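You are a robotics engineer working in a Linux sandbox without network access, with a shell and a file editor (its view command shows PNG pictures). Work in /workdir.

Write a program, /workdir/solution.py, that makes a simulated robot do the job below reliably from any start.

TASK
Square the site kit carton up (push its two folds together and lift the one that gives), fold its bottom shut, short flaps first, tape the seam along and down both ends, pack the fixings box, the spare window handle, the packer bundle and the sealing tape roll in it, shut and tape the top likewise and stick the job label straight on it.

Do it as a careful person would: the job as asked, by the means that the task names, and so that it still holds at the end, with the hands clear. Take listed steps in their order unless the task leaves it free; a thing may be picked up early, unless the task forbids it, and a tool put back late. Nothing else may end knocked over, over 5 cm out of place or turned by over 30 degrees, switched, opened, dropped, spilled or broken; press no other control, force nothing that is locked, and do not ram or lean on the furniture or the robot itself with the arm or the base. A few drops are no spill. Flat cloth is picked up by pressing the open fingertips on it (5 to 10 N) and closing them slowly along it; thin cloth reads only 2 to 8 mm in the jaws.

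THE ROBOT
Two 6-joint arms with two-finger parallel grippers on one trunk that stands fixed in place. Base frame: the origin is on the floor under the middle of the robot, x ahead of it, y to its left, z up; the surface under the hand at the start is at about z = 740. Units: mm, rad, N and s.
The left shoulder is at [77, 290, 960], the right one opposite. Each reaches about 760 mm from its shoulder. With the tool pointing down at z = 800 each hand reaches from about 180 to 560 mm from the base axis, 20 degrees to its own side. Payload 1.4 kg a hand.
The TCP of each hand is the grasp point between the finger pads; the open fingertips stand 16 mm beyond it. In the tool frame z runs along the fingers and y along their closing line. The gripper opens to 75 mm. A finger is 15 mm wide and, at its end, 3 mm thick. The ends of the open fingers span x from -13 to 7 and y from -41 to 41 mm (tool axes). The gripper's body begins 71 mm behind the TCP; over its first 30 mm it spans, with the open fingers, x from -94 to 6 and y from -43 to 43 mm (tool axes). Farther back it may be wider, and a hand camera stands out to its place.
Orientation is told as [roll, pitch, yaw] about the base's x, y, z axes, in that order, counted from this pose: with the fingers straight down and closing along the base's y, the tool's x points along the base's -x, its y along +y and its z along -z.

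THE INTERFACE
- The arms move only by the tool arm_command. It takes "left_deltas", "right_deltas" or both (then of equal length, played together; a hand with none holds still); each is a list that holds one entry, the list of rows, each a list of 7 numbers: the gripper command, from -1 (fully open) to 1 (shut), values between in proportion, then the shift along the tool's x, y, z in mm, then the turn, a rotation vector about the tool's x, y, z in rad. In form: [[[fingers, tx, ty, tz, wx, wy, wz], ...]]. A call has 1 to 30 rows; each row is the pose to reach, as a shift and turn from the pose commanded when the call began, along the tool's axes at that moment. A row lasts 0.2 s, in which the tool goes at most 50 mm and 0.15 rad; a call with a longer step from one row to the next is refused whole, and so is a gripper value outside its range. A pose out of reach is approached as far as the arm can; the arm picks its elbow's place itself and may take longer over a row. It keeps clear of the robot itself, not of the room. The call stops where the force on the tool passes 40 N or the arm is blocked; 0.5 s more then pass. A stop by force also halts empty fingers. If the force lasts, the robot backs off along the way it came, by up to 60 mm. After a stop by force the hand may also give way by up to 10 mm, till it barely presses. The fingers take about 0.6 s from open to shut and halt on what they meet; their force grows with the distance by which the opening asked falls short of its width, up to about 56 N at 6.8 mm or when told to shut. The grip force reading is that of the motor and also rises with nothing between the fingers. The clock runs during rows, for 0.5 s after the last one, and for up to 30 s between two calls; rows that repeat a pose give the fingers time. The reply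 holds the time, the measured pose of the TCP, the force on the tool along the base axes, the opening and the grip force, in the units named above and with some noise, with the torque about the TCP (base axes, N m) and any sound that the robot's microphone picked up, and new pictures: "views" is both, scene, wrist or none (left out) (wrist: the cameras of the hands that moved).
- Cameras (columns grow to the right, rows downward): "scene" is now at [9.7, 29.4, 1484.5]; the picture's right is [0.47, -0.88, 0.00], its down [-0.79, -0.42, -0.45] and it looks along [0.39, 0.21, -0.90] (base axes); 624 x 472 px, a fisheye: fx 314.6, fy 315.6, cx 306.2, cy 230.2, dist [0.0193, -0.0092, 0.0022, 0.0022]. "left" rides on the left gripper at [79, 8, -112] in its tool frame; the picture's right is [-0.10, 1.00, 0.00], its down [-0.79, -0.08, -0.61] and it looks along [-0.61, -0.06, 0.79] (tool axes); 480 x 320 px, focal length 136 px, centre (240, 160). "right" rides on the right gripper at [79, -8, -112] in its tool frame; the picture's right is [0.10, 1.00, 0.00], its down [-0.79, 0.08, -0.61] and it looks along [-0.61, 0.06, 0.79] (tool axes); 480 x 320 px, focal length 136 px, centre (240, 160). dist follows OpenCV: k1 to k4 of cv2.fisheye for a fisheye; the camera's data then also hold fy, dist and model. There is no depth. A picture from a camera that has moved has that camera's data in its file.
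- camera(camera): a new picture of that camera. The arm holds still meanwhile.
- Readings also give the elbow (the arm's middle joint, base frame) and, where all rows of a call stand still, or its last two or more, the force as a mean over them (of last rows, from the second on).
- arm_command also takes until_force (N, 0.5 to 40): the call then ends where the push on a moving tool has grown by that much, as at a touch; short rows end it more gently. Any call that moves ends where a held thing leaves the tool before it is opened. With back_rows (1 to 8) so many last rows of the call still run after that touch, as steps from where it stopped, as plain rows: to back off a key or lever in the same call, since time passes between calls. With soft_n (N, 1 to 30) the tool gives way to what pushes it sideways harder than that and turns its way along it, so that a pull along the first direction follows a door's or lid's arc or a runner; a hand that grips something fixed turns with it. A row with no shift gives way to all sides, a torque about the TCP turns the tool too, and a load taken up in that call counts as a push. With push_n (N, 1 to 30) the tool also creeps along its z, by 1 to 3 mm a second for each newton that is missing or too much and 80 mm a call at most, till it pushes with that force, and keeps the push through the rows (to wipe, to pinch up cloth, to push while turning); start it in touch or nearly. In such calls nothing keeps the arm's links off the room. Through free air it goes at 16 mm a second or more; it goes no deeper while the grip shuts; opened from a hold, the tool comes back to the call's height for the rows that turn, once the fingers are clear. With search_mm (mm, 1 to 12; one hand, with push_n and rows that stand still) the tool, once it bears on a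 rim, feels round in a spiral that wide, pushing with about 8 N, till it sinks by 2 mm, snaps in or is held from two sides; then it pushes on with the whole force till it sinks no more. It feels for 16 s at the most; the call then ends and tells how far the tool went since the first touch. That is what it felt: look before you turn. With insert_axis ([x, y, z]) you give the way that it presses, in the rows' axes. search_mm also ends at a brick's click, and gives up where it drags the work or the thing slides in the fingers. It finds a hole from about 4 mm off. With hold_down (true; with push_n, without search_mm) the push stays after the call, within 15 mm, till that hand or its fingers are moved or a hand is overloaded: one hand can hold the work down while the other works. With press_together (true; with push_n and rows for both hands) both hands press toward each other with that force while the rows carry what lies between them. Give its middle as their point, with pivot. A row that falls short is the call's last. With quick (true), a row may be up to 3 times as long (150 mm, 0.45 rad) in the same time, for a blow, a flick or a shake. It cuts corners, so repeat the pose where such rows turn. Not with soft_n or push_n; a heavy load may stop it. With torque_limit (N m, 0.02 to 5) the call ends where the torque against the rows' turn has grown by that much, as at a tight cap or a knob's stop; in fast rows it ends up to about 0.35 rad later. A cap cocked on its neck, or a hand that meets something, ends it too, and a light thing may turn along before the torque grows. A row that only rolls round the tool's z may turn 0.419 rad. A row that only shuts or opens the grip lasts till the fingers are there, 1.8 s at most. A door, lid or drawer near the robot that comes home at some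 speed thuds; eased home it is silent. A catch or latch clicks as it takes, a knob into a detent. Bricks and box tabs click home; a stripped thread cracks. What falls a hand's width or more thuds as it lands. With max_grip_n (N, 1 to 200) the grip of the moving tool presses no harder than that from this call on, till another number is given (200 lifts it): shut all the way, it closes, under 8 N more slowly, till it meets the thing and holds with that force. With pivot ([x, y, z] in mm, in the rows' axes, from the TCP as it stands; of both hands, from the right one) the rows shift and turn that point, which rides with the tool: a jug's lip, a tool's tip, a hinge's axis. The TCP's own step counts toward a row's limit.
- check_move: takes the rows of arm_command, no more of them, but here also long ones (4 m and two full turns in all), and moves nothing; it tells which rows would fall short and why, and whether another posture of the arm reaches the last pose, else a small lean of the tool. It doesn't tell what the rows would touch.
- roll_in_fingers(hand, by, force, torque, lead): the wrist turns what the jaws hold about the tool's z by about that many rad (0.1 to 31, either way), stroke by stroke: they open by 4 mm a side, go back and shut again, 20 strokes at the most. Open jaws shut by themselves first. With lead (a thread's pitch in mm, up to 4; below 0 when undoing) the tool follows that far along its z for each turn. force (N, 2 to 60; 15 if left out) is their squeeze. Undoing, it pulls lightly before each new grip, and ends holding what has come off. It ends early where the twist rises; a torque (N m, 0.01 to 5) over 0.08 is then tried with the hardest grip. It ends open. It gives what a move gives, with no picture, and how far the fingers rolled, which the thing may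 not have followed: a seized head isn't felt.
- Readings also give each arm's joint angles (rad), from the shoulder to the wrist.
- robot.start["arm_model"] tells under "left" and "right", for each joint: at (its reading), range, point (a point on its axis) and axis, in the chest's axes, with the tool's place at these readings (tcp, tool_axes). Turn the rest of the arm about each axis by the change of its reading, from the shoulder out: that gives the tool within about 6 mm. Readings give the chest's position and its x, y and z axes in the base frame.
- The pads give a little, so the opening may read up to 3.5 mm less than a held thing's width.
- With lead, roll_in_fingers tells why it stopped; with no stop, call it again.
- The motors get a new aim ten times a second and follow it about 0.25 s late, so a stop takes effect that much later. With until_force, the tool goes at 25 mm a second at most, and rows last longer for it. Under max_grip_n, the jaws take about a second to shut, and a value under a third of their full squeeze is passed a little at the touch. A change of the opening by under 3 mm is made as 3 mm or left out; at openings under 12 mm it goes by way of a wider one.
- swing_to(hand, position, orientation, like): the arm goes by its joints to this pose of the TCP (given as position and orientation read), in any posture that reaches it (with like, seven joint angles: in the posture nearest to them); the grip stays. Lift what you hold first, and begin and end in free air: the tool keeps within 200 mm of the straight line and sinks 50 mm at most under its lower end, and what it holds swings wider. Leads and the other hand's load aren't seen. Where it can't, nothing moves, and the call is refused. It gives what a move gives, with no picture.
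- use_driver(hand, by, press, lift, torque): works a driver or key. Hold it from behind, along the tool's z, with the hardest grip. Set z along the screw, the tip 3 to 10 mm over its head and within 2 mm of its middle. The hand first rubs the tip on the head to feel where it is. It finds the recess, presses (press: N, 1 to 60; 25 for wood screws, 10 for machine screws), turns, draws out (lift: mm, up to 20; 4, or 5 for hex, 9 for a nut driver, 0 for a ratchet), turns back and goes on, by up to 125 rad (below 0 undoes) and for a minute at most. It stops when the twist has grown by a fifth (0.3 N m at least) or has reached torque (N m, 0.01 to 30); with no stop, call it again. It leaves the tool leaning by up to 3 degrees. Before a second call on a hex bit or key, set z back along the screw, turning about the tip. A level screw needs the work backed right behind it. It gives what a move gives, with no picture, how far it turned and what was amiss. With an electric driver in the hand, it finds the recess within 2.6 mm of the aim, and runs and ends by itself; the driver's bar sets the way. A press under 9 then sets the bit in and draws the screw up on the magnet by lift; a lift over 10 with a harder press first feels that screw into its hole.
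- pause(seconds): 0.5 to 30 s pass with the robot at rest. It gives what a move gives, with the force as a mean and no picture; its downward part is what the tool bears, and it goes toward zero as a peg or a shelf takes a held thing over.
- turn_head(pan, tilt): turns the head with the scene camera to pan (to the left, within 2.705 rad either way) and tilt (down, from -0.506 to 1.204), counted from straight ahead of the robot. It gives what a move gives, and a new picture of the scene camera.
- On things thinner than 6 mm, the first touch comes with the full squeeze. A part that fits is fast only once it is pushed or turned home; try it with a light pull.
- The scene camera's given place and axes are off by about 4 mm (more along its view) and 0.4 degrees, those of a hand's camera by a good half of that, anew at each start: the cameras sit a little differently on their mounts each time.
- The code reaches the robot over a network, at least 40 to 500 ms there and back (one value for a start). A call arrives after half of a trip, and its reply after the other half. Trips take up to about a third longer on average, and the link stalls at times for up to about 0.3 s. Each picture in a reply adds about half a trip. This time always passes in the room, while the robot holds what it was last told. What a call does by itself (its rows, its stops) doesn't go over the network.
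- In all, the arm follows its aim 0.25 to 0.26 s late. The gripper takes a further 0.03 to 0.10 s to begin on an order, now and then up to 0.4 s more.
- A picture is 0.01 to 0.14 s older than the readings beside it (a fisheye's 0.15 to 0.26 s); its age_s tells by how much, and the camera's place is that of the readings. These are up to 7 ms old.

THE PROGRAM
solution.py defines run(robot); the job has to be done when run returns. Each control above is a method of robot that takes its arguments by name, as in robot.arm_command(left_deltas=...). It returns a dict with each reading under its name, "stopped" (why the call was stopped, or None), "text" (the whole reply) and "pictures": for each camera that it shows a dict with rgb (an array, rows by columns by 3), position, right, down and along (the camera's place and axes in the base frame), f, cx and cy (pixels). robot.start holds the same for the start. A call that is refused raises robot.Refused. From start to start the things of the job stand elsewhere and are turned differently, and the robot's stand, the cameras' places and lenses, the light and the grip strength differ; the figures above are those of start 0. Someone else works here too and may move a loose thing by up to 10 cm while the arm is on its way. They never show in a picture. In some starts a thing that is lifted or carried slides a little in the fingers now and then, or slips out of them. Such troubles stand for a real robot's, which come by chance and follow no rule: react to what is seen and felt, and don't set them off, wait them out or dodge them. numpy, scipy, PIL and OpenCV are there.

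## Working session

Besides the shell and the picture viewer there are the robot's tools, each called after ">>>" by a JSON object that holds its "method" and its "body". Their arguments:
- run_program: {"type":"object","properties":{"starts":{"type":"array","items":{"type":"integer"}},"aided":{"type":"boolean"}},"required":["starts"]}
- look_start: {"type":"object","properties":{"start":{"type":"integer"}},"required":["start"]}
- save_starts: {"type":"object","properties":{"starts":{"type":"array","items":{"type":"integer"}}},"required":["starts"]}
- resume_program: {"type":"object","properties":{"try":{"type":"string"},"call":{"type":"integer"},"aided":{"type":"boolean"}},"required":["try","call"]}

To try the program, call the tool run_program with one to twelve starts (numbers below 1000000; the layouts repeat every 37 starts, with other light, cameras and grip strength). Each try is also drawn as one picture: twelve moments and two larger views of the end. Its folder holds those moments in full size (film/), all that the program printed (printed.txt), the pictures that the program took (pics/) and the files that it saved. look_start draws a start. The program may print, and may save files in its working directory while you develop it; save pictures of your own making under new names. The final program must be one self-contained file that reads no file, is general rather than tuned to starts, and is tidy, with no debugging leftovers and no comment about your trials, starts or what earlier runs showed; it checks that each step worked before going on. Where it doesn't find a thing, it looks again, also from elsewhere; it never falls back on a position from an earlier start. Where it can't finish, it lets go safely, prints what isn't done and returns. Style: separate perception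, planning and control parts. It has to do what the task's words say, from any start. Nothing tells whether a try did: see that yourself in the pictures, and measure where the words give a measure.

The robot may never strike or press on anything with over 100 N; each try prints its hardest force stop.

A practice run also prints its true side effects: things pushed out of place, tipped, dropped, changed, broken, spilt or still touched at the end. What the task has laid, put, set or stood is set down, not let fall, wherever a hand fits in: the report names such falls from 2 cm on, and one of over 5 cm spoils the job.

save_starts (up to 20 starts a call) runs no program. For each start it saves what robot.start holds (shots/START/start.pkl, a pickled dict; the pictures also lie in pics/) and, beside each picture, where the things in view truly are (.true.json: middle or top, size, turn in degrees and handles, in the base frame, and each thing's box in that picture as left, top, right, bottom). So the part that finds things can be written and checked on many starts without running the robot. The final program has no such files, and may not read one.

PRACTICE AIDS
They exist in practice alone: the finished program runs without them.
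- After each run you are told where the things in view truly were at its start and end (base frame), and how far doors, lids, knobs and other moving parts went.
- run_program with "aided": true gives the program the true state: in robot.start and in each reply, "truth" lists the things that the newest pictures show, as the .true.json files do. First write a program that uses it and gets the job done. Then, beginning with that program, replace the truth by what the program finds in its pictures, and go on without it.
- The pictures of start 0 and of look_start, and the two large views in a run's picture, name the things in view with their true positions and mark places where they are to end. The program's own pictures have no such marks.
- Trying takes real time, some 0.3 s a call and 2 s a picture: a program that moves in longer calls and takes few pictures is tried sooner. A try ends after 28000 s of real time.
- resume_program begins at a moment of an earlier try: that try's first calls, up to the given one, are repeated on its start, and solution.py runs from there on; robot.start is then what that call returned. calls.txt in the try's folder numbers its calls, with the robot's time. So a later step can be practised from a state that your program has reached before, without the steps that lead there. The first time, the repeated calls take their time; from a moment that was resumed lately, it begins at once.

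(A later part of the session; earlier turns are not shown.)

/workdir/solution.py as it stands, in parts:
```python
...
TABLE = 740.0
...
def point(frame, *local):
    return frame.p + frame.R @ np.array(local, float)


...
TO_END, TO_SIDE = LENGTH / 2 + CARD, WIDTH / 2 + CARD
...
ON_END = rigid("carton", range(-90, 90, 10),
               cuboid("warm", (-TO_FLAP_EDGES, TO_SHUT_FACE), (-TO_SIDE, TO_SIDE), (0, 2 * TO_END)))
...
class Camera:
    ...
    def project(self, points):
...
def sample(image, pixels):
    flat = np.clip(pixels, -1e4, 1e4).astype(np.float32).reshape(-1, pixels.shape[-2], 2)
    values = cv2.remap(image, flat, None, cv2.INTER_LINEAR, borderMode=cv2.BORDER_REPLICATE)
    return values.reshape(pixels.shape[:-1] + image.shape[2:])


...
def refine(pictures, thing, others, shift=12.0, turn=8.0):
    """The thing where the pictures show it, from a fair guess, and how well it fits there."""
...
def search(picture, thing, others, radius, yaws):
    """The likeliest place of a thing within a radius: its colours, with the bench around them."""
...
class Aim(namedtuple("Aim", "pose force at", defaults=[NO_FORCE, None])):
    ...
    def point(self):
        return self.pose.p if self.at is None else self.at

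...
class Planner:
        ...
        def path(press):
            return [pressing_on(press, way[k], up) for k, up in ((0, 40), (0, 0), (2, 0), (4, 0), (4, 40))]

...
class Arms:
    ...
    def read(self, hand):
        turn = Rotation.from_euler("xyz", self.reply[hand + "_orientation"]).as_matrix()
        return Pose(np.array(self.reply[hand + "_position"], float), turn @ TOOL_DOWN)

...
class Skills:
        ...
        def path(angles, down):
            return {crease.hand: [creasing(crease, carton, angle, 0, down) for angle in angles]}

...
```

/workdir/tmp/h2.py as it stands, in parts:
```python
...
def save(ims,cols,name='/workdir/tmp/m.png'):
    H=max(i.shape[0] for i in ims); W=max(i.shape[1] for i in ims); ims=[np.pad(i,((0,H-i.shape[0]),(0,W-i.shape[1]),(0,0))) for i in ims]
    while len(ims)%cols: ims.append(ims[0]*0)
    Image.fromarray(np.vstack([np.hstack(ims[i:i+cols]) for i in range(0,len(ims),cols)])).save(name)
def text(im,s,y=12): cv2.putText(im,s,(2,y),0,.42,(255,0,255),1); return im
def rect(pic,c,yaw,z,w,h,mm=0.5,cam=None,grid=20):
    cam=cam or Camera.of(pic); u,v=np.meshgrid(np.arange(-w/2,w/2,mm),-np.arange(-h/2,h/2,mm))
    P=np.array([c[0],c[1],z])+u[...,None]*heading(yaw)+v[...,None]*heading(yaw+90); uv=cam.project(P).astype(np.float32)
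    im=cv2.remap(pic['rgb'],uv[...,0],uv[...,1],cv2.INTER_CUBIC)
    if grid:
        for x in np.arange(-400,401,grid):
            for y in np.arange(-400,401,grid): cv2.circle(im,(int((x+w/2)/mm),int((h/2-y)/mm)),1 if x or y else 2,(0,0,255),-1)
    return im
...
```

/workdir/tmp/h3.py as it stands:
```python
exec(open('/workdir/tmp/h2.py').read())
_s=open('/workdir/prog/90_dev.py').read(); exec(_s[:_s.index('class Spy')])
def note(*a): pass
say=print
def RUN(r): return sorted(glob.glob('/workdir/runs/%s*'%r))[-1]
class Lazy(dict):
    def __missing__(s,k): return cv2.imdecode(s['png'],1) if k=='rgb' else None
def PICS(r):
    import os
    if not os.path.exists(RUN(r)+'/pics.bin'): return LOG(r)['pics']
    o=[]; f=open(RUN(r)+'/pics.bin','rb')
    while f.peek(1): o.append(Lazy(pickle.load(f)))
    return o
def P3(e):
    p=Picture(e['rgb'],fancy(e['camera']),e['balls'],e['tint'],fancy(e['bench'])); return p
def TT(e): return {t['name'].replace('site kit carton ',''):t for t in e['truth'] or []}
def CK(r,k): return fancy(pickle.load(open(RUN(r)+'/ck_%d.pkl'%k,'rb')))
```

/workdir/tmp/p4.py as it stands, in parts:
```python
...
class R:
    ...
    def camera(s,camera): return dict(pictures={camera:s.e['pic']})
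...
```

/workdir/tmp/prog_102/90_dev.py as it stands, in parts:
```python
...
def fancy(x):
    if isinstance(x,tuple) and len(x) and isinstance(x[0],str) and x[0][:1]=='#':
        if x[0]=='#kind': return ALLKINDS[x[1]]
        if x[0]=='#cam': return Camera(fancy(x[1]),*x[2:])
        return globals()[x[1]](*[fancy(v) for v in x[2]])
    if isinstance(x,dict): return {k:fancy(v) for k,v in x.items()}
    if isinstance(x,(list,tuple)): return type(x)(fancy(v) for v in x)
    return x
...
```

```bash
cd /workdir; grep -n "== 5\|== 6" -B45 runs/102_start667/notes.txt | sed -n 1,110p; ls -d runs/09[3-9]* runs/10[0-2]* | tr '\n' ' '; df -h . | tail -1
```

```text
137-#210 confirm carton [-0.  0. -0.] [85.  85.  -0.9  0.3] 0.83 166
138-#216 pinch 2.90
139-#218 follow {'left': [-1.0, -1.0, 7.0]}
140-#220 follow {'left': [-3.0, 0.0, -6.0]}
141-#222 find carton 0 [421.3 -40.3 -19. ] [85.  85.   0.2 -0.5] 1.00 0.80 189 0
142-#222 find carton 0 [409.1 -33.3 -91.8] [85.  85.  -1.   0.1] 1.00 0.12 177 0
143-#222 look [('leaf', [736.0, -158.0, 0.0]), ('cart', [421.0, -40.0, -19.0]), ('tape', [493.0, -468.0, 4.0]), ('labe', [598.0, 171.0, -19.0]), ('fixi', [294.0, 403.0, 12.0]), ('wind', [295.0, 326.0, 2.0]), ('pack', [416.0, 398.0, 8.0]), ('seal', [514.0, 400.0, 6.0])]
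144-#225 confirm carton [ 0.3  0.7 -0.4] [85.  85.   0.5 -0.8] 0.80 163
145-#231 pinch 2.90
146-#232 follow {'left': [1.0, 1.0, -4.0]}
147-#233 follow {'left': [1.0, -1.0, -2.0]}
148-#234 follow {'left': [3.0, 5.0, -7.0]}
149-#235 follow {'left': [4.0, 3.0, -4.0]}
150-#237 follow {'left': [4.0, 0.0, -2.0]}
151-#240 find carton 0 [421.3 -41.3 -18.9] [85.  85.  23.2 -0.3] 1.00 0.80 218 0
152-#240 look [('leaf', [736.0, -158.0, 0.0]), ('cart', [421.0, -41.0, -19.0]), ('tape', [493.0, -468.0, 4.0]), ('labe', [598.0, 171.0, -19.0]), ('fixi', [294.0, 403.0, 12.0]), ('wind', [295.0, 326.0, 2.0]), ('pack', [416.0, 398.0, 8.0]), ('seal', [514.0, 400.0, 6.0])]
153-#244 confirm carton [-2.1 -4.6 -2.1] [85.  85.  23.2 -0.3] 0.85 54
154-#251 pinch 2.90
155-#252 follow {'left': [-4.0, -2.0, 0.0]}
156-#253 follow {'left': [-2.0, -1.0, 4.0]}
157-#254 follow {'left': [-2.0, 0.0, -0.0]}
158-#255 follow {'left': [-1.0, 1.0, 2.0]}
159-#257 follow {'left': [2.0, -1.0, -5.0]}
160-#260 find carton 0 [421.  -42.2 -19.1] [85.  85.  23.2 21.1] 1.00 0.82 212 0
161-#260 look [('leaf', [736.0, -158.0, 0.0]), ('cart', [421.0, -42.0, -19.0]), ('tape', [493.0, -468.0, 4.0]), ('labe', [598.0, 171.0, -19.0]), ('fixi', [294.0, 403.0, 12.0]), ('wind', [295.0, 326.0, 2.0]), ('pack', [416.0, 399.0, 8.0]), ('seal', [514.0, 400.0, 6.0])]
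162-#264 confirm carton [ 0.   0.4 -0.3] [85.  85.  23.1 20.4] 0.81 204
163-#265 follow {'left': [-5.0, -5.0, 6.0], 'right': [-3.0, 3.0, 1.0]}
164-#265 bend 21.14 [2.1 2.2] [-3. -2.]
165-#266 follow {'left': [-3.0, -1.0, 8.0], 'right': [-5.0, -1.0, 1.0]}
166-#266 bend 32.62 [2.4 2.5] [2. 2.]
167-#267 follow {'left': [-3.0, -1.0, 9.0], 'right': [-5.0, -1.0, 3.0]}
168-#267 bend 44.09 [2.9 3.1] [4. 4.]
169-#268 follow {'left': [-3.0, -0.0, 10.0], 'right': [-5.0, -2.0, 5.0]}
170-#268 bend 55.57 [3.9 3.9] [7. 6.]
171-#269 follow {'left': [-4.0, -1.0, 9.0], 'right': [-5.0, -1.0, 5.0]}
172-#269 bend 55.57 [4.6 4.6] [5. 5.]
173-#270 follow {'left': [-4.0, -1.0, 11.0], 'right': [-4.0, 0.0, 6.0]}
174-#270 bend 67.05 [5.8 5.5] [8. 6.]
175-#271 follow {'left': [-5.0, -4.0, 6.0], 'right': [-4.0, 1.0, 4.0]}
176-#271 bend 67.05 [6.2 6.1] [3. 4.]
177-#272 follow {'left': [-5.0, -4.0, 6.0], 'right': [-4.0, 2.0, 5.0]}
178-#272 bend 78.52 [6.8 6.8] [4. 5.]
179-#273 follow {'left': [-6.0, -4.0, 3.0], 'right': [-4.0, 3.0, 2.0]}
180-#273 bend 90.00 [7.2 7.1] [3. 2.]
181-#275 follow {'left': [1.0, -1.0, -8.0], 'right': [5.0, 2.0, -1.0]}
182:#275 == 5 fold the bottom long flaps cpu 5.54 clock 703.00
--
223-#385 tape [103.5   0.    4.   85. ] [0. 0. 0.] miss [ 0.5  1.1 -1.1] 
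224-#386 tape [103.5   0.    0.   85. ] [-0.1  0.  -2. ] miss [-2.1 -1.1 -0.7] 
225-#387 tape [103.5   0.    0.   85. ] [-0.2  0.  -4. ] miss [-2.6 -1.5 -2.2] 
226-#388 tape [103.5   0.    0.   85. ] [-0.3  0.  -5.5] miss [-3.4 -2.2 -3.7] rip
227-#389 tape [103.5   0.    0.   85. ] [-0.4  0.  -7. ] miss [-6.  -3.4 -4.2] 
228-#390 tape [89.5  0.   0.  84. ] [-0. -0. -7.] miss [ 7.5 -0.3 -4.3] 
229-#391 tape [75.5  0.   0.  83.2] [-0. -0. -7.] miss [11.4  0.2 -4.8] 
230-#392 follow {'left': [-1.0, -2.0, -9.0]}
231-#394 follow {'left': [-0.0, -1.0, 3.0]}
232-#395 follow {'left': [-1.0, 7.0, -8.0]}
233-#396 find carton 0 [421.4 -41.9 -19. ] [90.  90.  89.9 90.2] 1.00 0.75 146 1
234-#397 tape [55.5  0.   0.  77.1] [-0. -0. -7.] miss [-1.6  0.4 -5.5] rip
235-#398 tape [30.5  0.   0.  69.4] [-0. -0. -7.] miss [-5.7 -0.9 -6.8] rip, rip
236-#399 tape [ 5.5  0.   0.  61.7] [-0. -0. -7.] miss [-4.9 -1.7 -7.2] rip
237-#400 tape [-19.5   0.    0.   53.9] [-0. -0. -7.] miss [-3.3  1.  -7.7] rip, rip
238-#401 tape [-44.5   0.    0.   46.2] [-0. -0. -7.] miss [-2.7 -0.3 -8.1] rip
239-#402 tape [-69.5   0.    0.   43. ] [-0. -0. -7.] miss [-1.8 -0.3 -8.2] rip
240-#403 tape [-83.5   0.    0.   43. ] [-0. -0. -7.] miss [-1.  -0.4 -8. ] rip
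241-#404 tape [-92.5   0.    0.   43. ] [-0. -0. -7.] miss [-0.7 -0.8 -8.1] rip
242-#405 tape [-99.5   0.    0.   43. ] [-0. -0. -7.] miss [ 1.  -0.7 -7.8] 
243-#406 tape [-99.5   0.    0.   43. ] [-0. -0. -3.] miss [0.1 5.  1.1] 
244-#407 tape [-99.5   0.    0.   43. ] [-0. -0. -0.] miss [0.4 7.1 3.4] 
245-#408 tape [-136.5    0.     2.    43. ] [0. 0. 0.] miss [1.4 1.8 3.9] 
246-#411 tape [-145.5    0.   -20.    43. ] [0. 0. 0.] miss [-0.2  1.   0.8] 
247-#420 felt [1. 0. 0.] 7.95
248-#421 tape [-125.5    0.   -21.    43. ] [1.5 0.  0. ] miss [-1.  -5.3 -0.8] 
249-#422 tape [-125.5    0.   -21.    43. ] [3. 0. 0.] miss [ 0.5 -6.5 -1. ] 
250-#423 tape [-125.5    0.   -21.    43. ] [5. 0. 0.] miss [ 2.  -6.3 -2.2] rip
251-#424 tape [-125.5    0.   -21.    43. ] [7. 0. 0.] miss [ 10.7 -10.4  -1.7] 
252-#425 tape [-125.5    0.   -30.    43. ] [7. 0. 0.] miss [10.8 -4.1  1.2] rip
253-#426 tape [-125.5    0.   -40.    43. ] [7. 0. 0.] miss [10.5  3.   7.6] 
254-#427 tape [-125.5    0.   -50.    43. ] [7. 0. 0.] miss [10.2  5.1  5.6] 
255-#428 tape [-125.5    0.   -60.    43. ] [7. 0. 0.] miss [9.9 4.6 2.6] 
256-#429 tape [-125.5    0.   -60.    48. ] [5. 0. 0.] miss [ 9.1  3.7 -5.4] 
257-#430 tape [-125.5    0.   -60.    53. ] [5. 0. 0.] miss [ 7.7  0.8 -6.7] snap
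258-#431 tape [-125.5    0.   -60.    53. ] [2. 0. 0.] miss [ 6.  -0.2 -4.8] 
259-#432 tape [-125.5    0.   -60.    53. ] [0. 0. 0.] miss [ 2.3 -0.8 -5.8] 
260-#433 tape [-155.5    0.   -50.    50. ] [0. 0. 0.] miss [-2.4 -0.8 -1.5] 
261-#434 tape [-155.5  -70.   -50.    50. ] [0. 0. 0.] miss [-0.3  7.4  9.1] 
262-#435 follow {'left': [2.0, 1.0, -6.0]}
263-#446 set 21.80 [-7.9 -3.1  1.9]
264-#450 find carton 0 [427.5 -45.7 -15.7] [90.  90.  90.  90.1] 1.00 0.75 165 1
265-#450 find carton 0 [428.5 -46.1 -15.8] [88.  88.  52.9 53.8] 1.00 0.82 223 -1
266-#450 look [('leaf', [736.0, -158.0, 0.0]), ('cart', [428.0, -46.0, -16.0]), ('labe', [598.0, 171.0, -19.0]), ('fixi', [294.0, 403.0, 12.0]), ('wind', [295.0, 326.0, 2.0]), ('pack', [416.0, 398.0, 8.0]), ('seal', [514.0, 400.0, 6.0]), ('tape', [465.0, -522.0, 49.0])]
267-#451 taped 1.00 1.00 [90.  90.  90.  90.1]
268:#451 == 6 tape the bottom cpu 4.12 clock 1026.50
runs/093_start559 runs/093_start563 runs/093_start570 runs/093_start572 runs/093_start576 runs/093_start579 runs/093_start580 runs/093_start583 runs/093_start585 runs/093_start586 runs/093_start587 runs/093_start590 runs/094_start30 runs/095_start30 runs/096_start563 runs/097_start563 runs/098_start592 runs/098_start594 runs/098_start596 runs/098_start598 runs/098_start602 runs/098_start605 runs/098_start608 runs/098_start610 runs/098_start612 runs/098_start615 runs/098_start618 runs/098_start622 runs/099_start612 runs/100_start612 runs/101_start629 runs/101_start632 runs/101_start637 runs/101_start640 runs/101_start641 runs/101_start644 runs/101_start647 runs/101_start651 runs/101_start656 runs/101_start658 runs/101_start660 runs/101_start662 runs/102_start667 runs/102_start668 runs/102_start671 runs/102_start672 runs/102_start673 runs/102_start675 runs/102_start676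 runs/102_start679 runs/102_start680 runs/102_start682 runs/102_start685 runs/102_start686 /dev/vda        252G   22G   60G  27% /
```

```bash
cd /workdir; sed -n 440,452p solution.py; cat > tmp/tails.py <<'E'
exec(open('/workdir/tmp/h3.py').read())
import os,re
def tail(pic,thing):
    """on end: the wall on top."""
    f=thing.frame; top=2*TO_END
    xs=np.arange(-100,100,1.0)
    rows=np.array([[point(f,x,y,top) for y in (-10,0,10,-48,48)] for x in xs])
    rgb=sample(pic.rgb/pic.tint,pic.camera.project(rows)); pale=rgb[...,2]/(rgb[...,0]+1e-3)
    return xs,pale[:,:3].mean(1)/pale[:,3:].mean(1)
if __name__=='__main__':
    ims=[]
    for d in sorted(sum((glob.glob('/workdir/runs/%s_*'%r) for r in sys.argv[1:]),[])):
        r=os.path.basename(d)
        try: P=PICS(r)
        except Exception: continue
        es=[e for e in P if e['cam']=='scene' and fancy(e['things']).get('carton') and fancy(e['things'])['carton'].kind is ON_END]
        if not es: continue
        e=es[min(1,len(es)-1)]; t=fancy(e['things'])['carton']; pic=P3(e)
        t=refine([pic],t,[],10.,10.)[0]
        im=rect({'rgb':e['rgb']},(t.spot.x,t.spot.y),t.spot.yaw,TABLE+2*TO_END,220,170,mm=1.0,cam=pic.camera,grid=10)
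        ims.append(text(np.ascontiguousarray(im),r[-3:]))
    save(ims,7)
E
python3 tmp/tails.py 093 102 098
```

```text
    return solids


TO_FLAP_EDGES, TO_SHUT_FACE = HEIGHT / 2 + FLAP + 1.5, HEIGHT / 2 + CARD  # from the walls' middle
TO_END, TO_SIDE = LENGTH / 2 + CARD, WIDTH / 2 + CARD
LYING = Kind("carton", lying_carton, ANY_WAY)
UPSIDE_DOWN = Kind("carton", functools.partial(standing_carton, TO_FLAP_EDGES), EITHER_END)
ON_END = rigid("carton", range(-90, 90, 10),
               cuboid("warm", (-TO_FLAP_EDGES, TO_SHUT_FACE), (-TO_SIDE, TO_SIDE), (0, 2 * TO_END)))
UPRIGHT = Kind("carton", functools.partial(standing_carton, TO_SHUT_FACE), EITHER_END)
WALL_MIDDLE = {UPSIDE_DOWN: TO_FLAP_EDGES, UPRIGHT: TO_SHUT_FACE}
OPEN, SHUT = (0.0,) * 4, (90.0,) * 4
```

View /workdir/tmp/m.png

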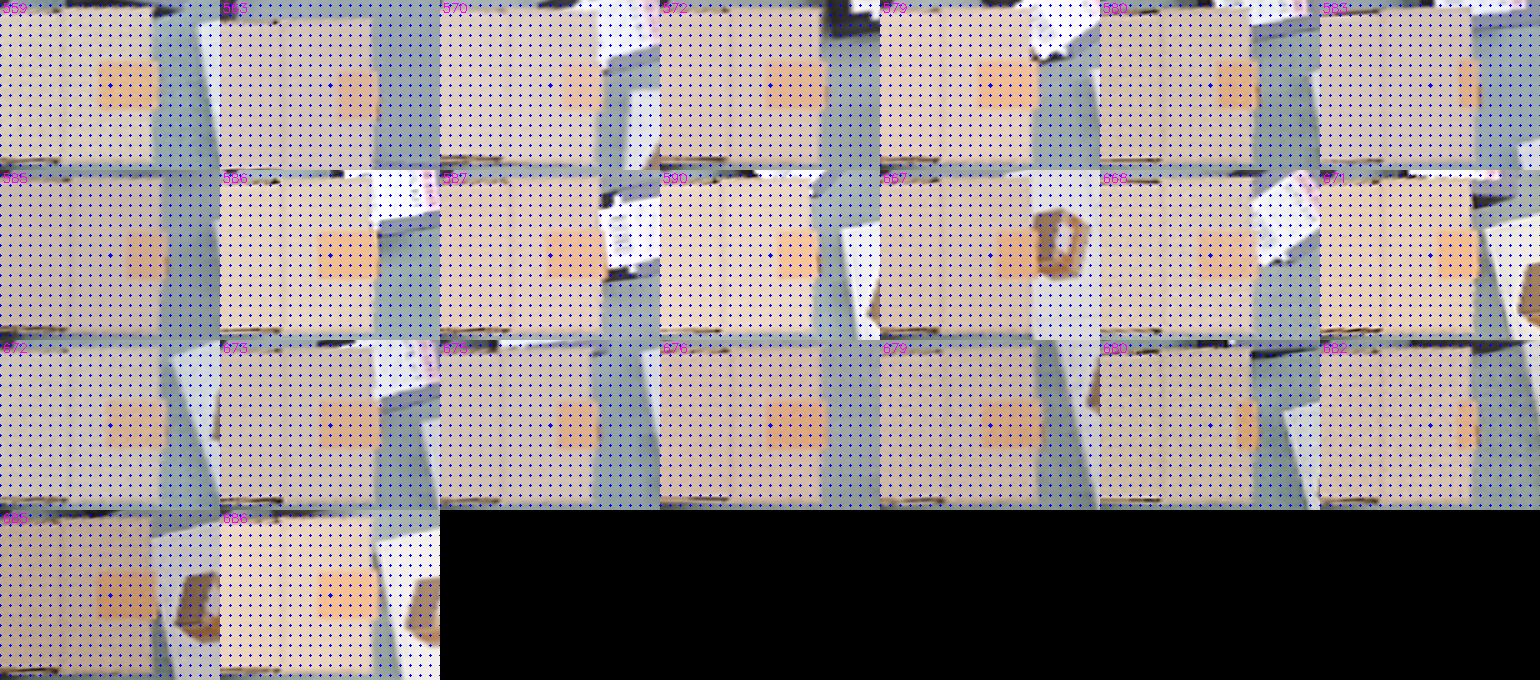

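```bash
cd /workdir; cat > tmp/tl2.py <<'E'
import re,glob,sys
cells={559:3,563:2,570:2,572:3,579:3,580:2,583:1,585:2,586:3,587:3,590:2,667:2,668:3,671:2,672:3,673:3,675:2,676:3,679:3,680:1,682:1,685:3,686:3}
for s,c in sorted(cells.items(),key=lambda a:a[1]):
    d=[x for x in sorted(glob.glob('/workdir/runs/*_start%d'%s)) if x.split('/')[-1][:3] in('093','102')][0]
    L=open(d+'/notes.txt').read().split('\n'); L=L[:[i for i,l in enumerate(L) if '== 6' in l][0]]
    i=[i for i,l in enumerate(L) if 'felt [1. 0. 0.]' in l][-1]
    out=[]
    for l in L[i-6:]:
        m=re.match(r'#\d+ tape \[(.*?)\] \[(.*?)\] miss \[(.*?)\] ?(.*)',l)
        if m:
            a=list(map(float,m[1].split()));f=list(map(float,m[2].split()));ms=list(map(float,m[3].split()))
            out.append((a,f,ms,m[4]))
    sunk=[o for o in out if o[1][2]==-7][-1][2][2] if [o for o in out if o[1][2]==-7] else None
    print(s,c,'sunk',sunk,L[i].split()[-1],' | '.join('%d/%d:%.0f,%.0f%s'%(a[2],a[3],ms[0],a[2]+ms[2],' '+h.replace('rip','R').replace('snap','S').replace(', ','') if h else '') for a,f,ms,h in out if f[0]>=3))
E
python3 tmp/tl2.py
```

```text
583 1 sunk -5.2 8.79 -21/43:1,-22 | -21/43:3,-25 R | -21/43:12,-24 | -30/43:11,-25 | -40/43:11,-33 | -50/43:11,-46 | -60/43:11,-58 | -60/48:10,-65 | -60/53:9,-64 S
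680 1 sunk -5.5 8.94 -21/43:1,-19 | -21/43:3,-22 R | -21/43:12,-20 | -30/43:12,-26 | -40/43:12,-37 | -50/43:12,-49 | -60/43:11,-59 | -60/48:10,-67 | -60/53:8,-66 S
682 1 sunk -2.9 3.43 -21/43:1,-20 | -21/43:3,-21 R | -21/43:11,-20 | -30/43:11,-22 | -40/43:11,-32 | -50/43:11,-46 | -60/43:10,-58 | -60/48:10,-68 | -60/53:8,-67 S
563 2 sunk 1.4 7.26 -21/43:0,-22 | -21/43:2,-20 R | -21/43:12,-16 | -30/43:12,-25 | -40/43:12,-39 R | -50/43:12,-49 | -60/43:12,-60 | -60/48:12,-63 | -60/53:12,-60 S
570 2 sunk -1.9 4.29 -21/43:1,-21 | -21/43:2,-21 R | -21/43:14,-18 | -30/43:14,-26 | -40/43:13,-33 R | -50/43:12,-46 | -60/43:12,-58 | -60/48:12,-67 | -60/53:11,-67 S
580 2 sunk -1.1 6.43 -21/43:1,-20 | -21/43:2,-21 R | -21/43:13,-20 | -30/43:12,-26 | -40/43:12,-36 R | -50/43:12,-48 | -60/43:12,-60 | -60/48:11,-67 | -60/53:10,-65 S
585 2 sunk -3.2 3.67 -21/43:1,-22 | -21/43:2,-23 R | -21/43:11,-24 | -30/43:11,-27 | -40/43:10,-35 R | -50/43:11,-45 | -60/43:10,-59 | -60/48:10,-64 | -60/53:8,-63 S
590 2 sunk -0.5 2.71 -21/43:1,-22 | -21/43:2,-24 R | -21/43:11,-22 | -30/43:11,-26 | -40/43:11,-34 R | -50/43:11,-46 | -60/43:11,-58 | -60/48:11,-66 | -60/53:10,-64 S
667 2 sunk -7.8 7.95 -21/43:0,-22 | -21/43:2,-23 R | -21/43:11,-23 | -30/43:11,-29 R | -40/43:10,-32 | -50/43:10,-44 | -60/43:10,-57 | -60/48:9,-65 | -60/53:8,-67 S
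671 2 sunk -1.6 3.55 -21/43:0,-20 | -21/43:2,-22 R | -21/43:11,-23 | -30/43:11,-27 | -40/43:11,-34 R | -50/43:11,-48 | -60/43:11,-58 | -60/48:10,-66 | -60/53:8,-65 S
675 2 sunk -5.3 7.34 -21/43:1,-19 | -21/43:3,-20 R | -21/43:10,-20 | -30/43:10,-25 | -40/43:10,-35 R | -50/43:10,-47 | -60/43:10,-61 | -60/48:9,-68 | -60/53:7,-67 S
559 3 sunk -7.4 8.13 -21/43:1,-19 | -21/43:3,-21 R | -21/43:10,-21 | -30/43:9,-26 | -40/43:9,-36 R | -50/43:9,-48 | -60/43:9,-58 R | -60/48:8,-66 | -60/53:7,-66 S
572 3 sunk -2.5 4.49 -21/43:1,-20 | -21/43:2,-20 R | -21/43:10,-20 | -30/43:10,-25 | -40/43:9,-34 R | -50/43:9,-48 | -60/43:9,-58 R | -60/48:8,-66 | -60/53:8,-66 S
579 3 sunk -1.6 1.26 -21/43:1,-20 | -21/43:3,-23 R | -21/43:9,-22 | -30/43:9,-26 | -40/43:9,-34 R | -50/43:8,-46 | -60/43:8,-58 R | -60/48:8,-66 | -60/53:8,-67 S
586 3 sunk -6.3 10.27 -21/43:1,-22 | -21/43:3,-22 R | -21/43:11,-21 | -30/43:10,-25 | -40/43:11,-37 R | -50/43:11,-48 R | -60/43:10,-59 | -60/48:9,-65 | -60/53:8,-63 S
587 3 sunk -1.1 1.70 -21/43:1,-21 | -21/43:2,-21 R | -21/43:11,-20 | -30/43:11,-24 | -40/43:11,-33 R | -50/43:11,-47 | -60/43:11,-59 R | -60/48:10,-69 | -60/53:10,-66 S
668 3 sunk -1.6 3.35 -21/43:1,-19 | -21/43:2,-20 R | -21/43:4,-21 | -30/43:4,-26 | -40/43:4,-39 R | -50/43:4,-49 R | -60/43:4,-60 | -60/48:4,-67 | -60/53:2,-65 S
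672 3 sunk -2.0 3.99 -21/43:1,-18 | -21/43:2,-19 R | -21/43:12,-19 | -30/43:12,-23 | -40/43:12,-35 R | -50/43:12,-49 R | -60/43:12,-58 | -60/48:11,-68 | -60/53:10,-67 S
673 3 sunk -5.3 9.34 -21/43:1,-19 | -21/43:3,-21 R | -21/43:10,-21 | -30/43:10,-24 | -40/43:10,-37 R | -50/43:10,-49 R | -60/43:10,-59 | -60/48:8,-68 | -60/53:7,-66 S
676 3 sunk 0.7 9.99 -21/43:1,-20 | -21/43:2,-22 R | -21/43:10,-20 | -30/43:9,-24 | -40/43:9,-36 R | -50/43:9,-46 | -60/43:8,-58 R | -60/48:9,-67 | -60/53:8,-66 S
679 3 sunk -0.4 6.73 -21/43:1,-17 | -21/43:2,-19 R | -21/43:10,-17 | -30/43:10,-26 | -40/43:10,-37 R | -50/43:10,-49 | -60/43:10,-59 R | -60/48:9,-68 | -60/53:7,-67 S
685 3 sunk -5.0 5.50 -21/43:1,-23 | -21/43:3,-26 R | -21/43:6,-23 | -30/43:7,-26 | -40/43:6,-32 R | -50/43:6,-44 | -60/43:6,-56 R | -60/48:5,-67 | -60/53:3,-67 S
686 3 sunk -5.3 3.65 -21/43:1,-19 | -21/43:3,-22 R | -21/43:9,-23 | -30/43:9,-26 | -40/43:9,-36 R | -50/43:9,-48 R | -60/43:9,-59 | -60/48:8,-66 | -60/53:7,-65 S
```

```bash
cd /workdir; cat > tmp/tl3.py <<'E'
import re,glob,sys
for d in sorted(sum((glob.glob('/workdir/runs/%s_*'%r) for r in sys.argv[1:]),[])):
    try: L=open(d+'/notes.txt').read().split('\n')
    except Exception: continue
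    passes=[];cur=None;seen=set()
    for l in L:
        if 'felt [-1. -0. -0.]' in l or re.search(r'felt \[-1\.',l): cur={'far':'','top':0,'near':'','cut':''}; passes.append(cur); part='far'
        if cur is None: continue
        if 'felt [1. 0. 0.]' in l: part='near'
        m=re.match(r'#(\d+) tape \[(.*?)\] \[(.*?)\] miss \[(.*?)\] ?(.*)',l)
        if m:
            a=list(map(float,m[2].split()));f=list(map(float,m[3].split()));ms=list(map(float,m[4].split()));h=m[5]
            if part=='far' and a[2]>-10: part='top'
            if part=='top': cur['top']+=h.count('rip'); cur['cut']+='S'*h.count('snap')
            elif h: cur[part]+=' %s@%.0f/%.1f'%(h.replace('rip','R').replace('snap','S').replace(', ',''),a[2]+ms[2],abs(f[0]))
            if part=='near' and f[0]==7: cur['x']=ms[0]
    for p in passes: print(d[-3:],p['far'].count('R'),p['top'],p['near'].count('R'),p['cut'],'| far',p['far'],'| near',p['near'],'| x',p.get('x'))
E
python3 tmp/tl3.py 093 102; grep -n "^GUN = " -B12 -A14 solution.py; grep -n "^def beside_seam" -B22 -A14 solution.py; grep -n "def hold_shut" -A22 solution.py
```

```text
559 5 10 3  | far  R@-54/4.5 R@-56/7.0 R@-55/7.0 R@-26/7.0 R@-10/3.0 | near  R@-21/5.0 R@-36/7.0 R@-58/7.0 S@-66/5.0 | x 9.0
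559 3 12 4  | far  R@-55/4.5 R@-51/7.0 R@-28/7.0 | near  R@-22/5.0 R@-29/7.0 RSR@-58/7.0 S@-60/5.0 | x 3.6
563 3 11 2  | far  R@-56/4.5 R@-43/7.0 R@-24/7.0 | near  R@-20/5.0 R@-39/7.0 S@-60/5.0 | x 11.6
563 3 0 0  | far  R@-55/4.5 R@-43/7.0 R@-31/7.0 | near  | x None
563 3 0 0  | far  R@-56/4.5 R@-40/7.0 R@-23/7.0 | near  | x None
563 3 0 0  | far  R@-57/4.5 R@-51/7.0 R@-29/7.0 | near  | x None
563 3 0 0  | far  R@-57/4.5 R@-50/7.0 R@-28/7.0 | near  | x None
570 4 12 2  | far  R@-52/4.5 R@-57/7.0 R@-48/7.0 R@-24/7.0 | near  R@-21/5.0 R@-33/7.0 S@-67/5.0 | x 12.2
570 2 12 4  | far  R@-52/4.5 R@-25/7.0 | near  R@-20/5.0 R@-36/7.0 RSR@-59/7.0 S@-63/5.0 | x 3.8
572 3 11 3  | far  R@-54/4.5 R@-34/7.0 R@-12/3.0 | near  R@-20/5.0 R@-34/7.0 R@-58/7.0 S@-66/5.0 | x 9.0
572 3 12 4  | far  R@-56/4.5 R@-50/7.0 R@-29/7.0 | near  R@-20/5.0 R@-36/7.0 R@-48/7.0 SR@-59/7.0 S@-60/5.0 | x 3.7
579 3 12 3  | far  R@-56/4.5 R@-46/7.0 R@-25/7.0 | near  R@-23/5.0 R@-34/7.0 R@-58/7.0 S@-67/5.0 | x 8.0
579 3 12 4  | far  R@-56/4.5 R@-50/7.0 R@-28/7.0 | near  R@-21/5.0 R@-36/7.0 R@-58/7.0 SR@-62/5.0 | x 3.4
580 3 12 2  | far  R@-56/4.5 R@-44/7.0 R@-26/7.0 | near  R@-21/5.0 R@-36/7.0 S@-65/5.0 | x 11.8
580 3 11 4  | far  R@-56/4.5 R@-49/7.0 R@-27/7.0 | near  R@-22/5.0 R@-29/7.0 RSR@-57/7.0 S@-64/5.0 | x 3.9
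583 3 10 1  | far  R@-55/4.5 R@-45/7.0 R@-27/7.0 | near  R@-25/5.0 S@-64/5.0 | x 11.1
583 3 11 4  | far  R@-58/4.5 R@-48/7.0 R@-27/7.0 | near  R@-21/5.0 R@-36/7.0 R@-47/7.0 SR@-60/7.0 S@-61/5.0 | x 4.0
585 3 12 2  | far  R@-57/7.0 R@-53/7.0 R@-32/7.0 | near  R@-23/5.0 R@-35/7.0 S@-63/5.0 | x 10.1
585 3 11 4  | far  R@-54/4.5 R@-51/7.0 R@-24/7.0 | near  R@-21/5.0 R@-37/7.0 RSR@-58/7.0 S@-60/5.0 | x 3.1
586 3 11 3  | far  R@-54/4.5 R@-44/7.0 R@-25/7.0 | near  R@-22/5.0 R@-37/7.0 R@-48/7.0 S@-63/5.0 | x 10.2
586 3 11 4  | far  R@-59/4.5 R@-47/7.0 R@-27/7.0 | near  R@-22/5.0 R@-26/7.0 R@-48/7.0 SR@-57/7.0 S@-58/5.0 | x 4.8
587 3 11 3  | far  R@-56/4.5 R@-41/7.0 R@-31/7.0 | near  R@-21/5.0 R@-33/7.0 R@-59/7.0 S@-66/5.0 | x 10.6
587 3 12 4  | far  R@-56/4.5 R@-52/7.0 R@-27/7.0 | near  R@-22/5.0 R@-33/7.0 RSR@-58/7.0 S@-63/5.0 | x 3.4
590 3 12 2  | far  R@-56/4.5 R@-54/7.0 R@-28/7.0 | near  R@-24/5.0 R@-34/7.0 S@-64/5.0 | x 10.8
590 3 12 4  | far  R@-58/4.5 R@-47/7.0 R@-25/7.0 | near  R@-22/5.0 R@-28/7.0 R@-47/7.0 SR@-57/7.0 S@-62/5.0 | x 3.0
667 4 11 3  | far  R@-54/4.5 R@-57/7.0 R@-44/7.0 R@-32/7.0 | near  R@-23/5.0 R@-29/7.0 S@-67/5.0 R@2/0.0 | x 9.9
667 3 12 4  | far  R@-54/4.5 R@-47/7.0 R@-24/7.0 | near  R@-20/5.0 RSR@-58/7.0 R@-67/5.0 S@-67/5.0 | x 4.0
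668 5 11 3  | far  R@-53/4.5 R@-57/7.0 R@-45/7.0 R@-26/7.0 R@-13/3.0 | near  R@-20/5.0 R@-39/7.0 R@-49/7.0 S@-65/5.0 | x 4.2
668 3 12 4  | far  R@-57/4.5 R@-48/7.0 R@-27/7.0 | near  R@-20/5.0 R@-30/7.0 RSR@-57/7.0 S@-58/5.0 | x 3.0
671 3 11 2  | far  R@-54/4.5 R@-45/7.0 R@-27/7.0 | near  R@-22/5.0 R@-34/7.0 S@-65/5.0 | x 11.2
671 3 10 3  | far  R@-55/4.5 R@-47/7.0 R@-22/7.0 | near  R@-33/7.0 RSR@-59/7.0 S@-61/5.0 | x 5.3
672 4 12 3  | far  R@-53/4.5 R@-59/7.0 R@-44/7.0 R@-34/7.0 | near  R@-19/5.0 R@-35/7.0 R@-49/7.0 S@-67/5.0 | x 11.7
672 3 10 4  | far  R@-53/4.5 R@-51/7.0 R@-23/7.0 | near  R@-21/5.0 R@-35/7.0 RSR@-59/7.0 S@-65/5.0 | x 4.1
673 3 10 3  | far  R@-54/4.5 R@-45/7.0 R@-26/7.0 | near  R@-21/5.0 R@-37/7.0 R@-49/7.0 S@-66/5.0 | x 9.9
673 3 10 4  | far  R@-56/4.5 R@-51/7.0 R@-29/7.0 | near  R@-21/5.0 R@-29/7.0 RSR@-57/7.0 S@-62/5.0 | x 3.7
675 3 11 2  | far  R@-58/4.5 R@-52/7.0 R@-31/7.0 | near  R@-20/5.0 R@-35/7.0 S@-67/5.0 | x 9.8
675 3 12 4  | far  R@-60/4.5 R@-46/7.0 R@-28/7.0 | near  R@-23/5.0 R@-34/7.0 RSR@-57/7.0 S@-60/5.0 | x 3.7
676 3 9 3  | far  R@-54/4.5 R@-45/7.0 R@-25/7.0 | near  R@-22/5.0 R@-36/7.0 R@-58/7.0 S@-66/5.0 | x 8.4
676 3 12 4  | far  R@-59/4.5 R@-47/7.0 R@-26/7.0 | near  R@-19/5.0 R@-28/7.0 RSR@-58/7.0 S@-60/5.0 | x 3.5
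679 3 12 3  | far  R@-54/4.5 R@-44/7.0 R@-26/7.0 | near  R@-19/5.0 R@-37/7.0 R@-59/7.0 S@-67/5.0 | x 9.8
679 3 11 3  | far  R@-54/4.5 R@-50/7.0 R@-30/7.0 | near  R@-36/7.0 R@-48/7.0 SR@-60/7.0 S@-64/5.0 | x 3.9
680 3 10 1  | far  R@-56/4.5 R@-44/7.0 R@-27/7.0 | near  R@-22/5.0 S@-66/5.0 | x 11.3
680 3 10 4  | far  R@-53/4.5 R@-50/7.0 R@-28/7.0 | near  R@-23/5.0 R@-32/7.0 RSR@-57/7.0 S@-64/5.0 | x 5.1
682 4 11 1  | far  R@-54/4.5 R@-48/7.0 R@-27/7.0 R@-8/3.0 | near  R@-21/5.0 S@-67/5.0 | x 10.5
682 3 10 4  | far  R@-54/4.5 R@-52/7.0 R@-31/7.0 | near  R@-20/5.0 R@-35/7.0 R@-57/7.0 SR@-62/5.0 | x 4.6
685 4 12 3  | far  R@-53/4.5 R@-55/7.0 R@-46/7.0 R@-25/7.0 | near  R@-26/5.0 R@-32/7.0 R@-56/7.0 S@-67/5.0 | x 6.0
685 3 11 4  | far  R@-59/4.5 R@-45/7.0 R@-27/7.0 | near  R@-20/5.0 R@-34/7.0 RSR@-58/7.0 S@-62/5.0 | x 4.5
686 3 12 3  | far  R@-62/7.0 R@-52/7.0 R@-30/7.0 | near  R@-22/5.0 R@-36/7.0 R@-48/7.0 S@-65/5.0 | x 9.0
686 3 12 4  | far  R@-59/4.5 R@-48/7.0 R@-27/7.0 | near  R@-22/5.0 R@-28/7.0 RSR@-59/7.0 S@-60/5.0 | x 4.7
449-UPRIGHT = Kind("carton", functools.partial(standing_carton, TO_SHUT_FACE), EITHER_END)
450-WALL_MIDDLE = {UPSIDE_DOWN: TO_FLAP_EDGES, UPRIGHT: TO_SHUT_FACE}
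451-OPEN, SHUT = (0.0,) * 4, (90.0,) * 4
452-
453-FIXINGS = rigid("fixings box", EITHER_END, cuboid("warm", (-55, 55), (-25, 25), (0, 32)))
454-HANDLE = rigid("window handle", ANY_WAY,
455-               cuboid("warm", (-71, -7), (10, 20), (0, 18)),
456-               cuboid("warm", (-46, -31), (-6, 10), (2, 16)),
457-               prism("warm", [(-48, -5), (-47, -19), (60, -11), (71, -5), (58, 1)], 0, 18))
458-BUNDLE = rigid("packer bundle", EITHER_END, cuboid("green", (-50, 50), (-14.5, 14.5), (0, 24)))
459-ROLL = rigid("sealing tape roll", ROUND, drum("dark", 0, 0, 27, (0, 20)))
460-CONTENTS = (FIXINGS, HANDLE, BUNDLE, ROLL)
461:GUN = rigid("tape gun", ANY_WAY,
462-            cuboid("red", (-153, -28), (-28, -5), (14, 44)),
463-            drum("warm", 31.5, 7, 55, (5, 55)),
464-            drum("dark", 141.5, -50.5, 12, (4, 56)))
465-GUN_PLATE = prism("grey", [(-48, -28), (-48, 8), (40, 16), (148, -42), (146, -60), (20, -40)], 0, 2)
466-
467-
468-def tumbled(roll, pitch=0.0):
469-    """The gun at rest on the bench after a fall. From the side, its roller shows the tape."""
470-    solids = [Solid("warm" if colour == "dark" else colour, points @ (about_y(pitch) @ about_x(roll)).T)
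471-              for colour, points in (*GUN.build(), GUN_PLATE)]
472-    lowest = min(points[:, 2].min() for _, points in solids)
473-    return rigid(GUN.name, ANY_WAY, *(Solid(colour, points - lowest * UP) for colour, points in solids))
474-
475-
1189-
1190-
1191-def creasing(crease, carton, angle, back=0.0, down=0.0):
1192-    along, face = flap_axes(crease.side * Y, angle)
1193-    place = crease.side * WIDTH / 2 * Y + CARD / 2 * face + (FLAP - 20 + back) * along
1194-    aim = touching(rim(carton), place, sin(crease.turn) * X - cos(crease.turn) * along,
1195-                   crease.side * face, contact=np.zeros(3))
1196-    return Aim(aim.pose, -down * UP, rim(carton).p)
1197-
1198-
1199-def on_long_flap(hand, carton, angle, push=0.0, gap=0.0):
1200-    side = SIDE[hand] * Y
1201-    along, face = flap_axes(side, angle)
1202-    place = WIDTH / 2 * side - 10 * X + (CARD + 1.5 + gap) * face + np.interp(angle, (30, 90), (58, 55)) * along
1203-    return touching(rim(carton), place, leaning(20, -SIDE[hand] * 35), Y, -push * face)
1204-
1205-
1206-def astride_seam(carton, up=0.0, down=0.0):
1207-    """The left hand's open fingertips, one on each long flap."""
1208-    return touching(rim(carton), (0, 0, CARD + up), leaning(45, 0), Y, -down * UP, (5, 0, 16))
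1209-
1210-
1211:def beside_seam(carton, up=0.0, down=0.0):
1212-    return touching(rim(carton), (0, 52, CARD + up), leaning(10, -50), Y, -down * UP)
1213-
1214-
1215-# Taping: the gun's roller runs up the far end, along the seam and down the near end.
1216-
1217-ROLLER, ROLLER_RADIUS = np.array([141.5, -50.5, 29.0]), 12.0
1218-TAPING_GRASP = Pose(np.array([-55.0, -16.5, 26.0]), tool_axes(leaning(15, 0), -Y))
1219-
1220-
1221-def with_roller(carton, place, slope, force=NO_FORCE):
1222-    """The roller's middle at a place in the rim's frame, the handle at a slope above the seam."""
1223-    nose = np.array([cos(slope), 0, -sin(slope)])
1224-    gun = np.array([nose, cross(-Y, nose), -Y]).T
1225-    tool = compose(Pose(np.array(place, float) - gun @ ROLLER, gun), TAPING_GRASP)
2598:    def hold_shut(self, carton, hold):
2599-        """Gives by how much the fingertips end above or below the shut flaps."""
2600-        self.follow({"left": [hold(carton, 20, 4), hold(carton, 0, 18)]}, stay=1)
2601-        return abs(self.arms.reached("left", hold(carton))[2] - hold(carton).point[2])
2602-
2603-    def peel_label(self, pinch, frame):
2604-        """Jaws that meet more than the label have caught the feeder's lip, and take it shorter."""
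2605-        arms, hand = self.arms, pinch.hand
2606-        arms.settle(hand, pinching(pinch, frame, *LABEL_PEEL[0], back=35), 3)
2607-        for back in (0, 7, 14):
2608-            arms.fingers(**{hand: 32.0})
2609-            arms.settle(hand, pinching(pinch, frame, *LABEL_PEEL[0], back=back), 3)
2610-            arms.fingers(**{hand: 0.0})
2611-            if arms.opening(hand) < 1.5:
2612-                return self.follow({hand: [pinching(pinch, frame, *way, back=back) for way in LABEL_PEEL]}, 4)
2613-        raise Trouble("the jaws catch the label's feeder")
2614-
2615-    def press_label(self, hand, carton, label, x):
2616-        """From above and in one spot, because wiping would drag the carton."""
2617-        self.follow({hand: [on_label(hand, carton, label, x, 22)]}, 10, 1)
2618-        self.follow({hand: [on_label(hand, carton, label, x, 0, 6)]}, stay=2)
2619-
2620-    def let_label_go(self, pinch, target):
```

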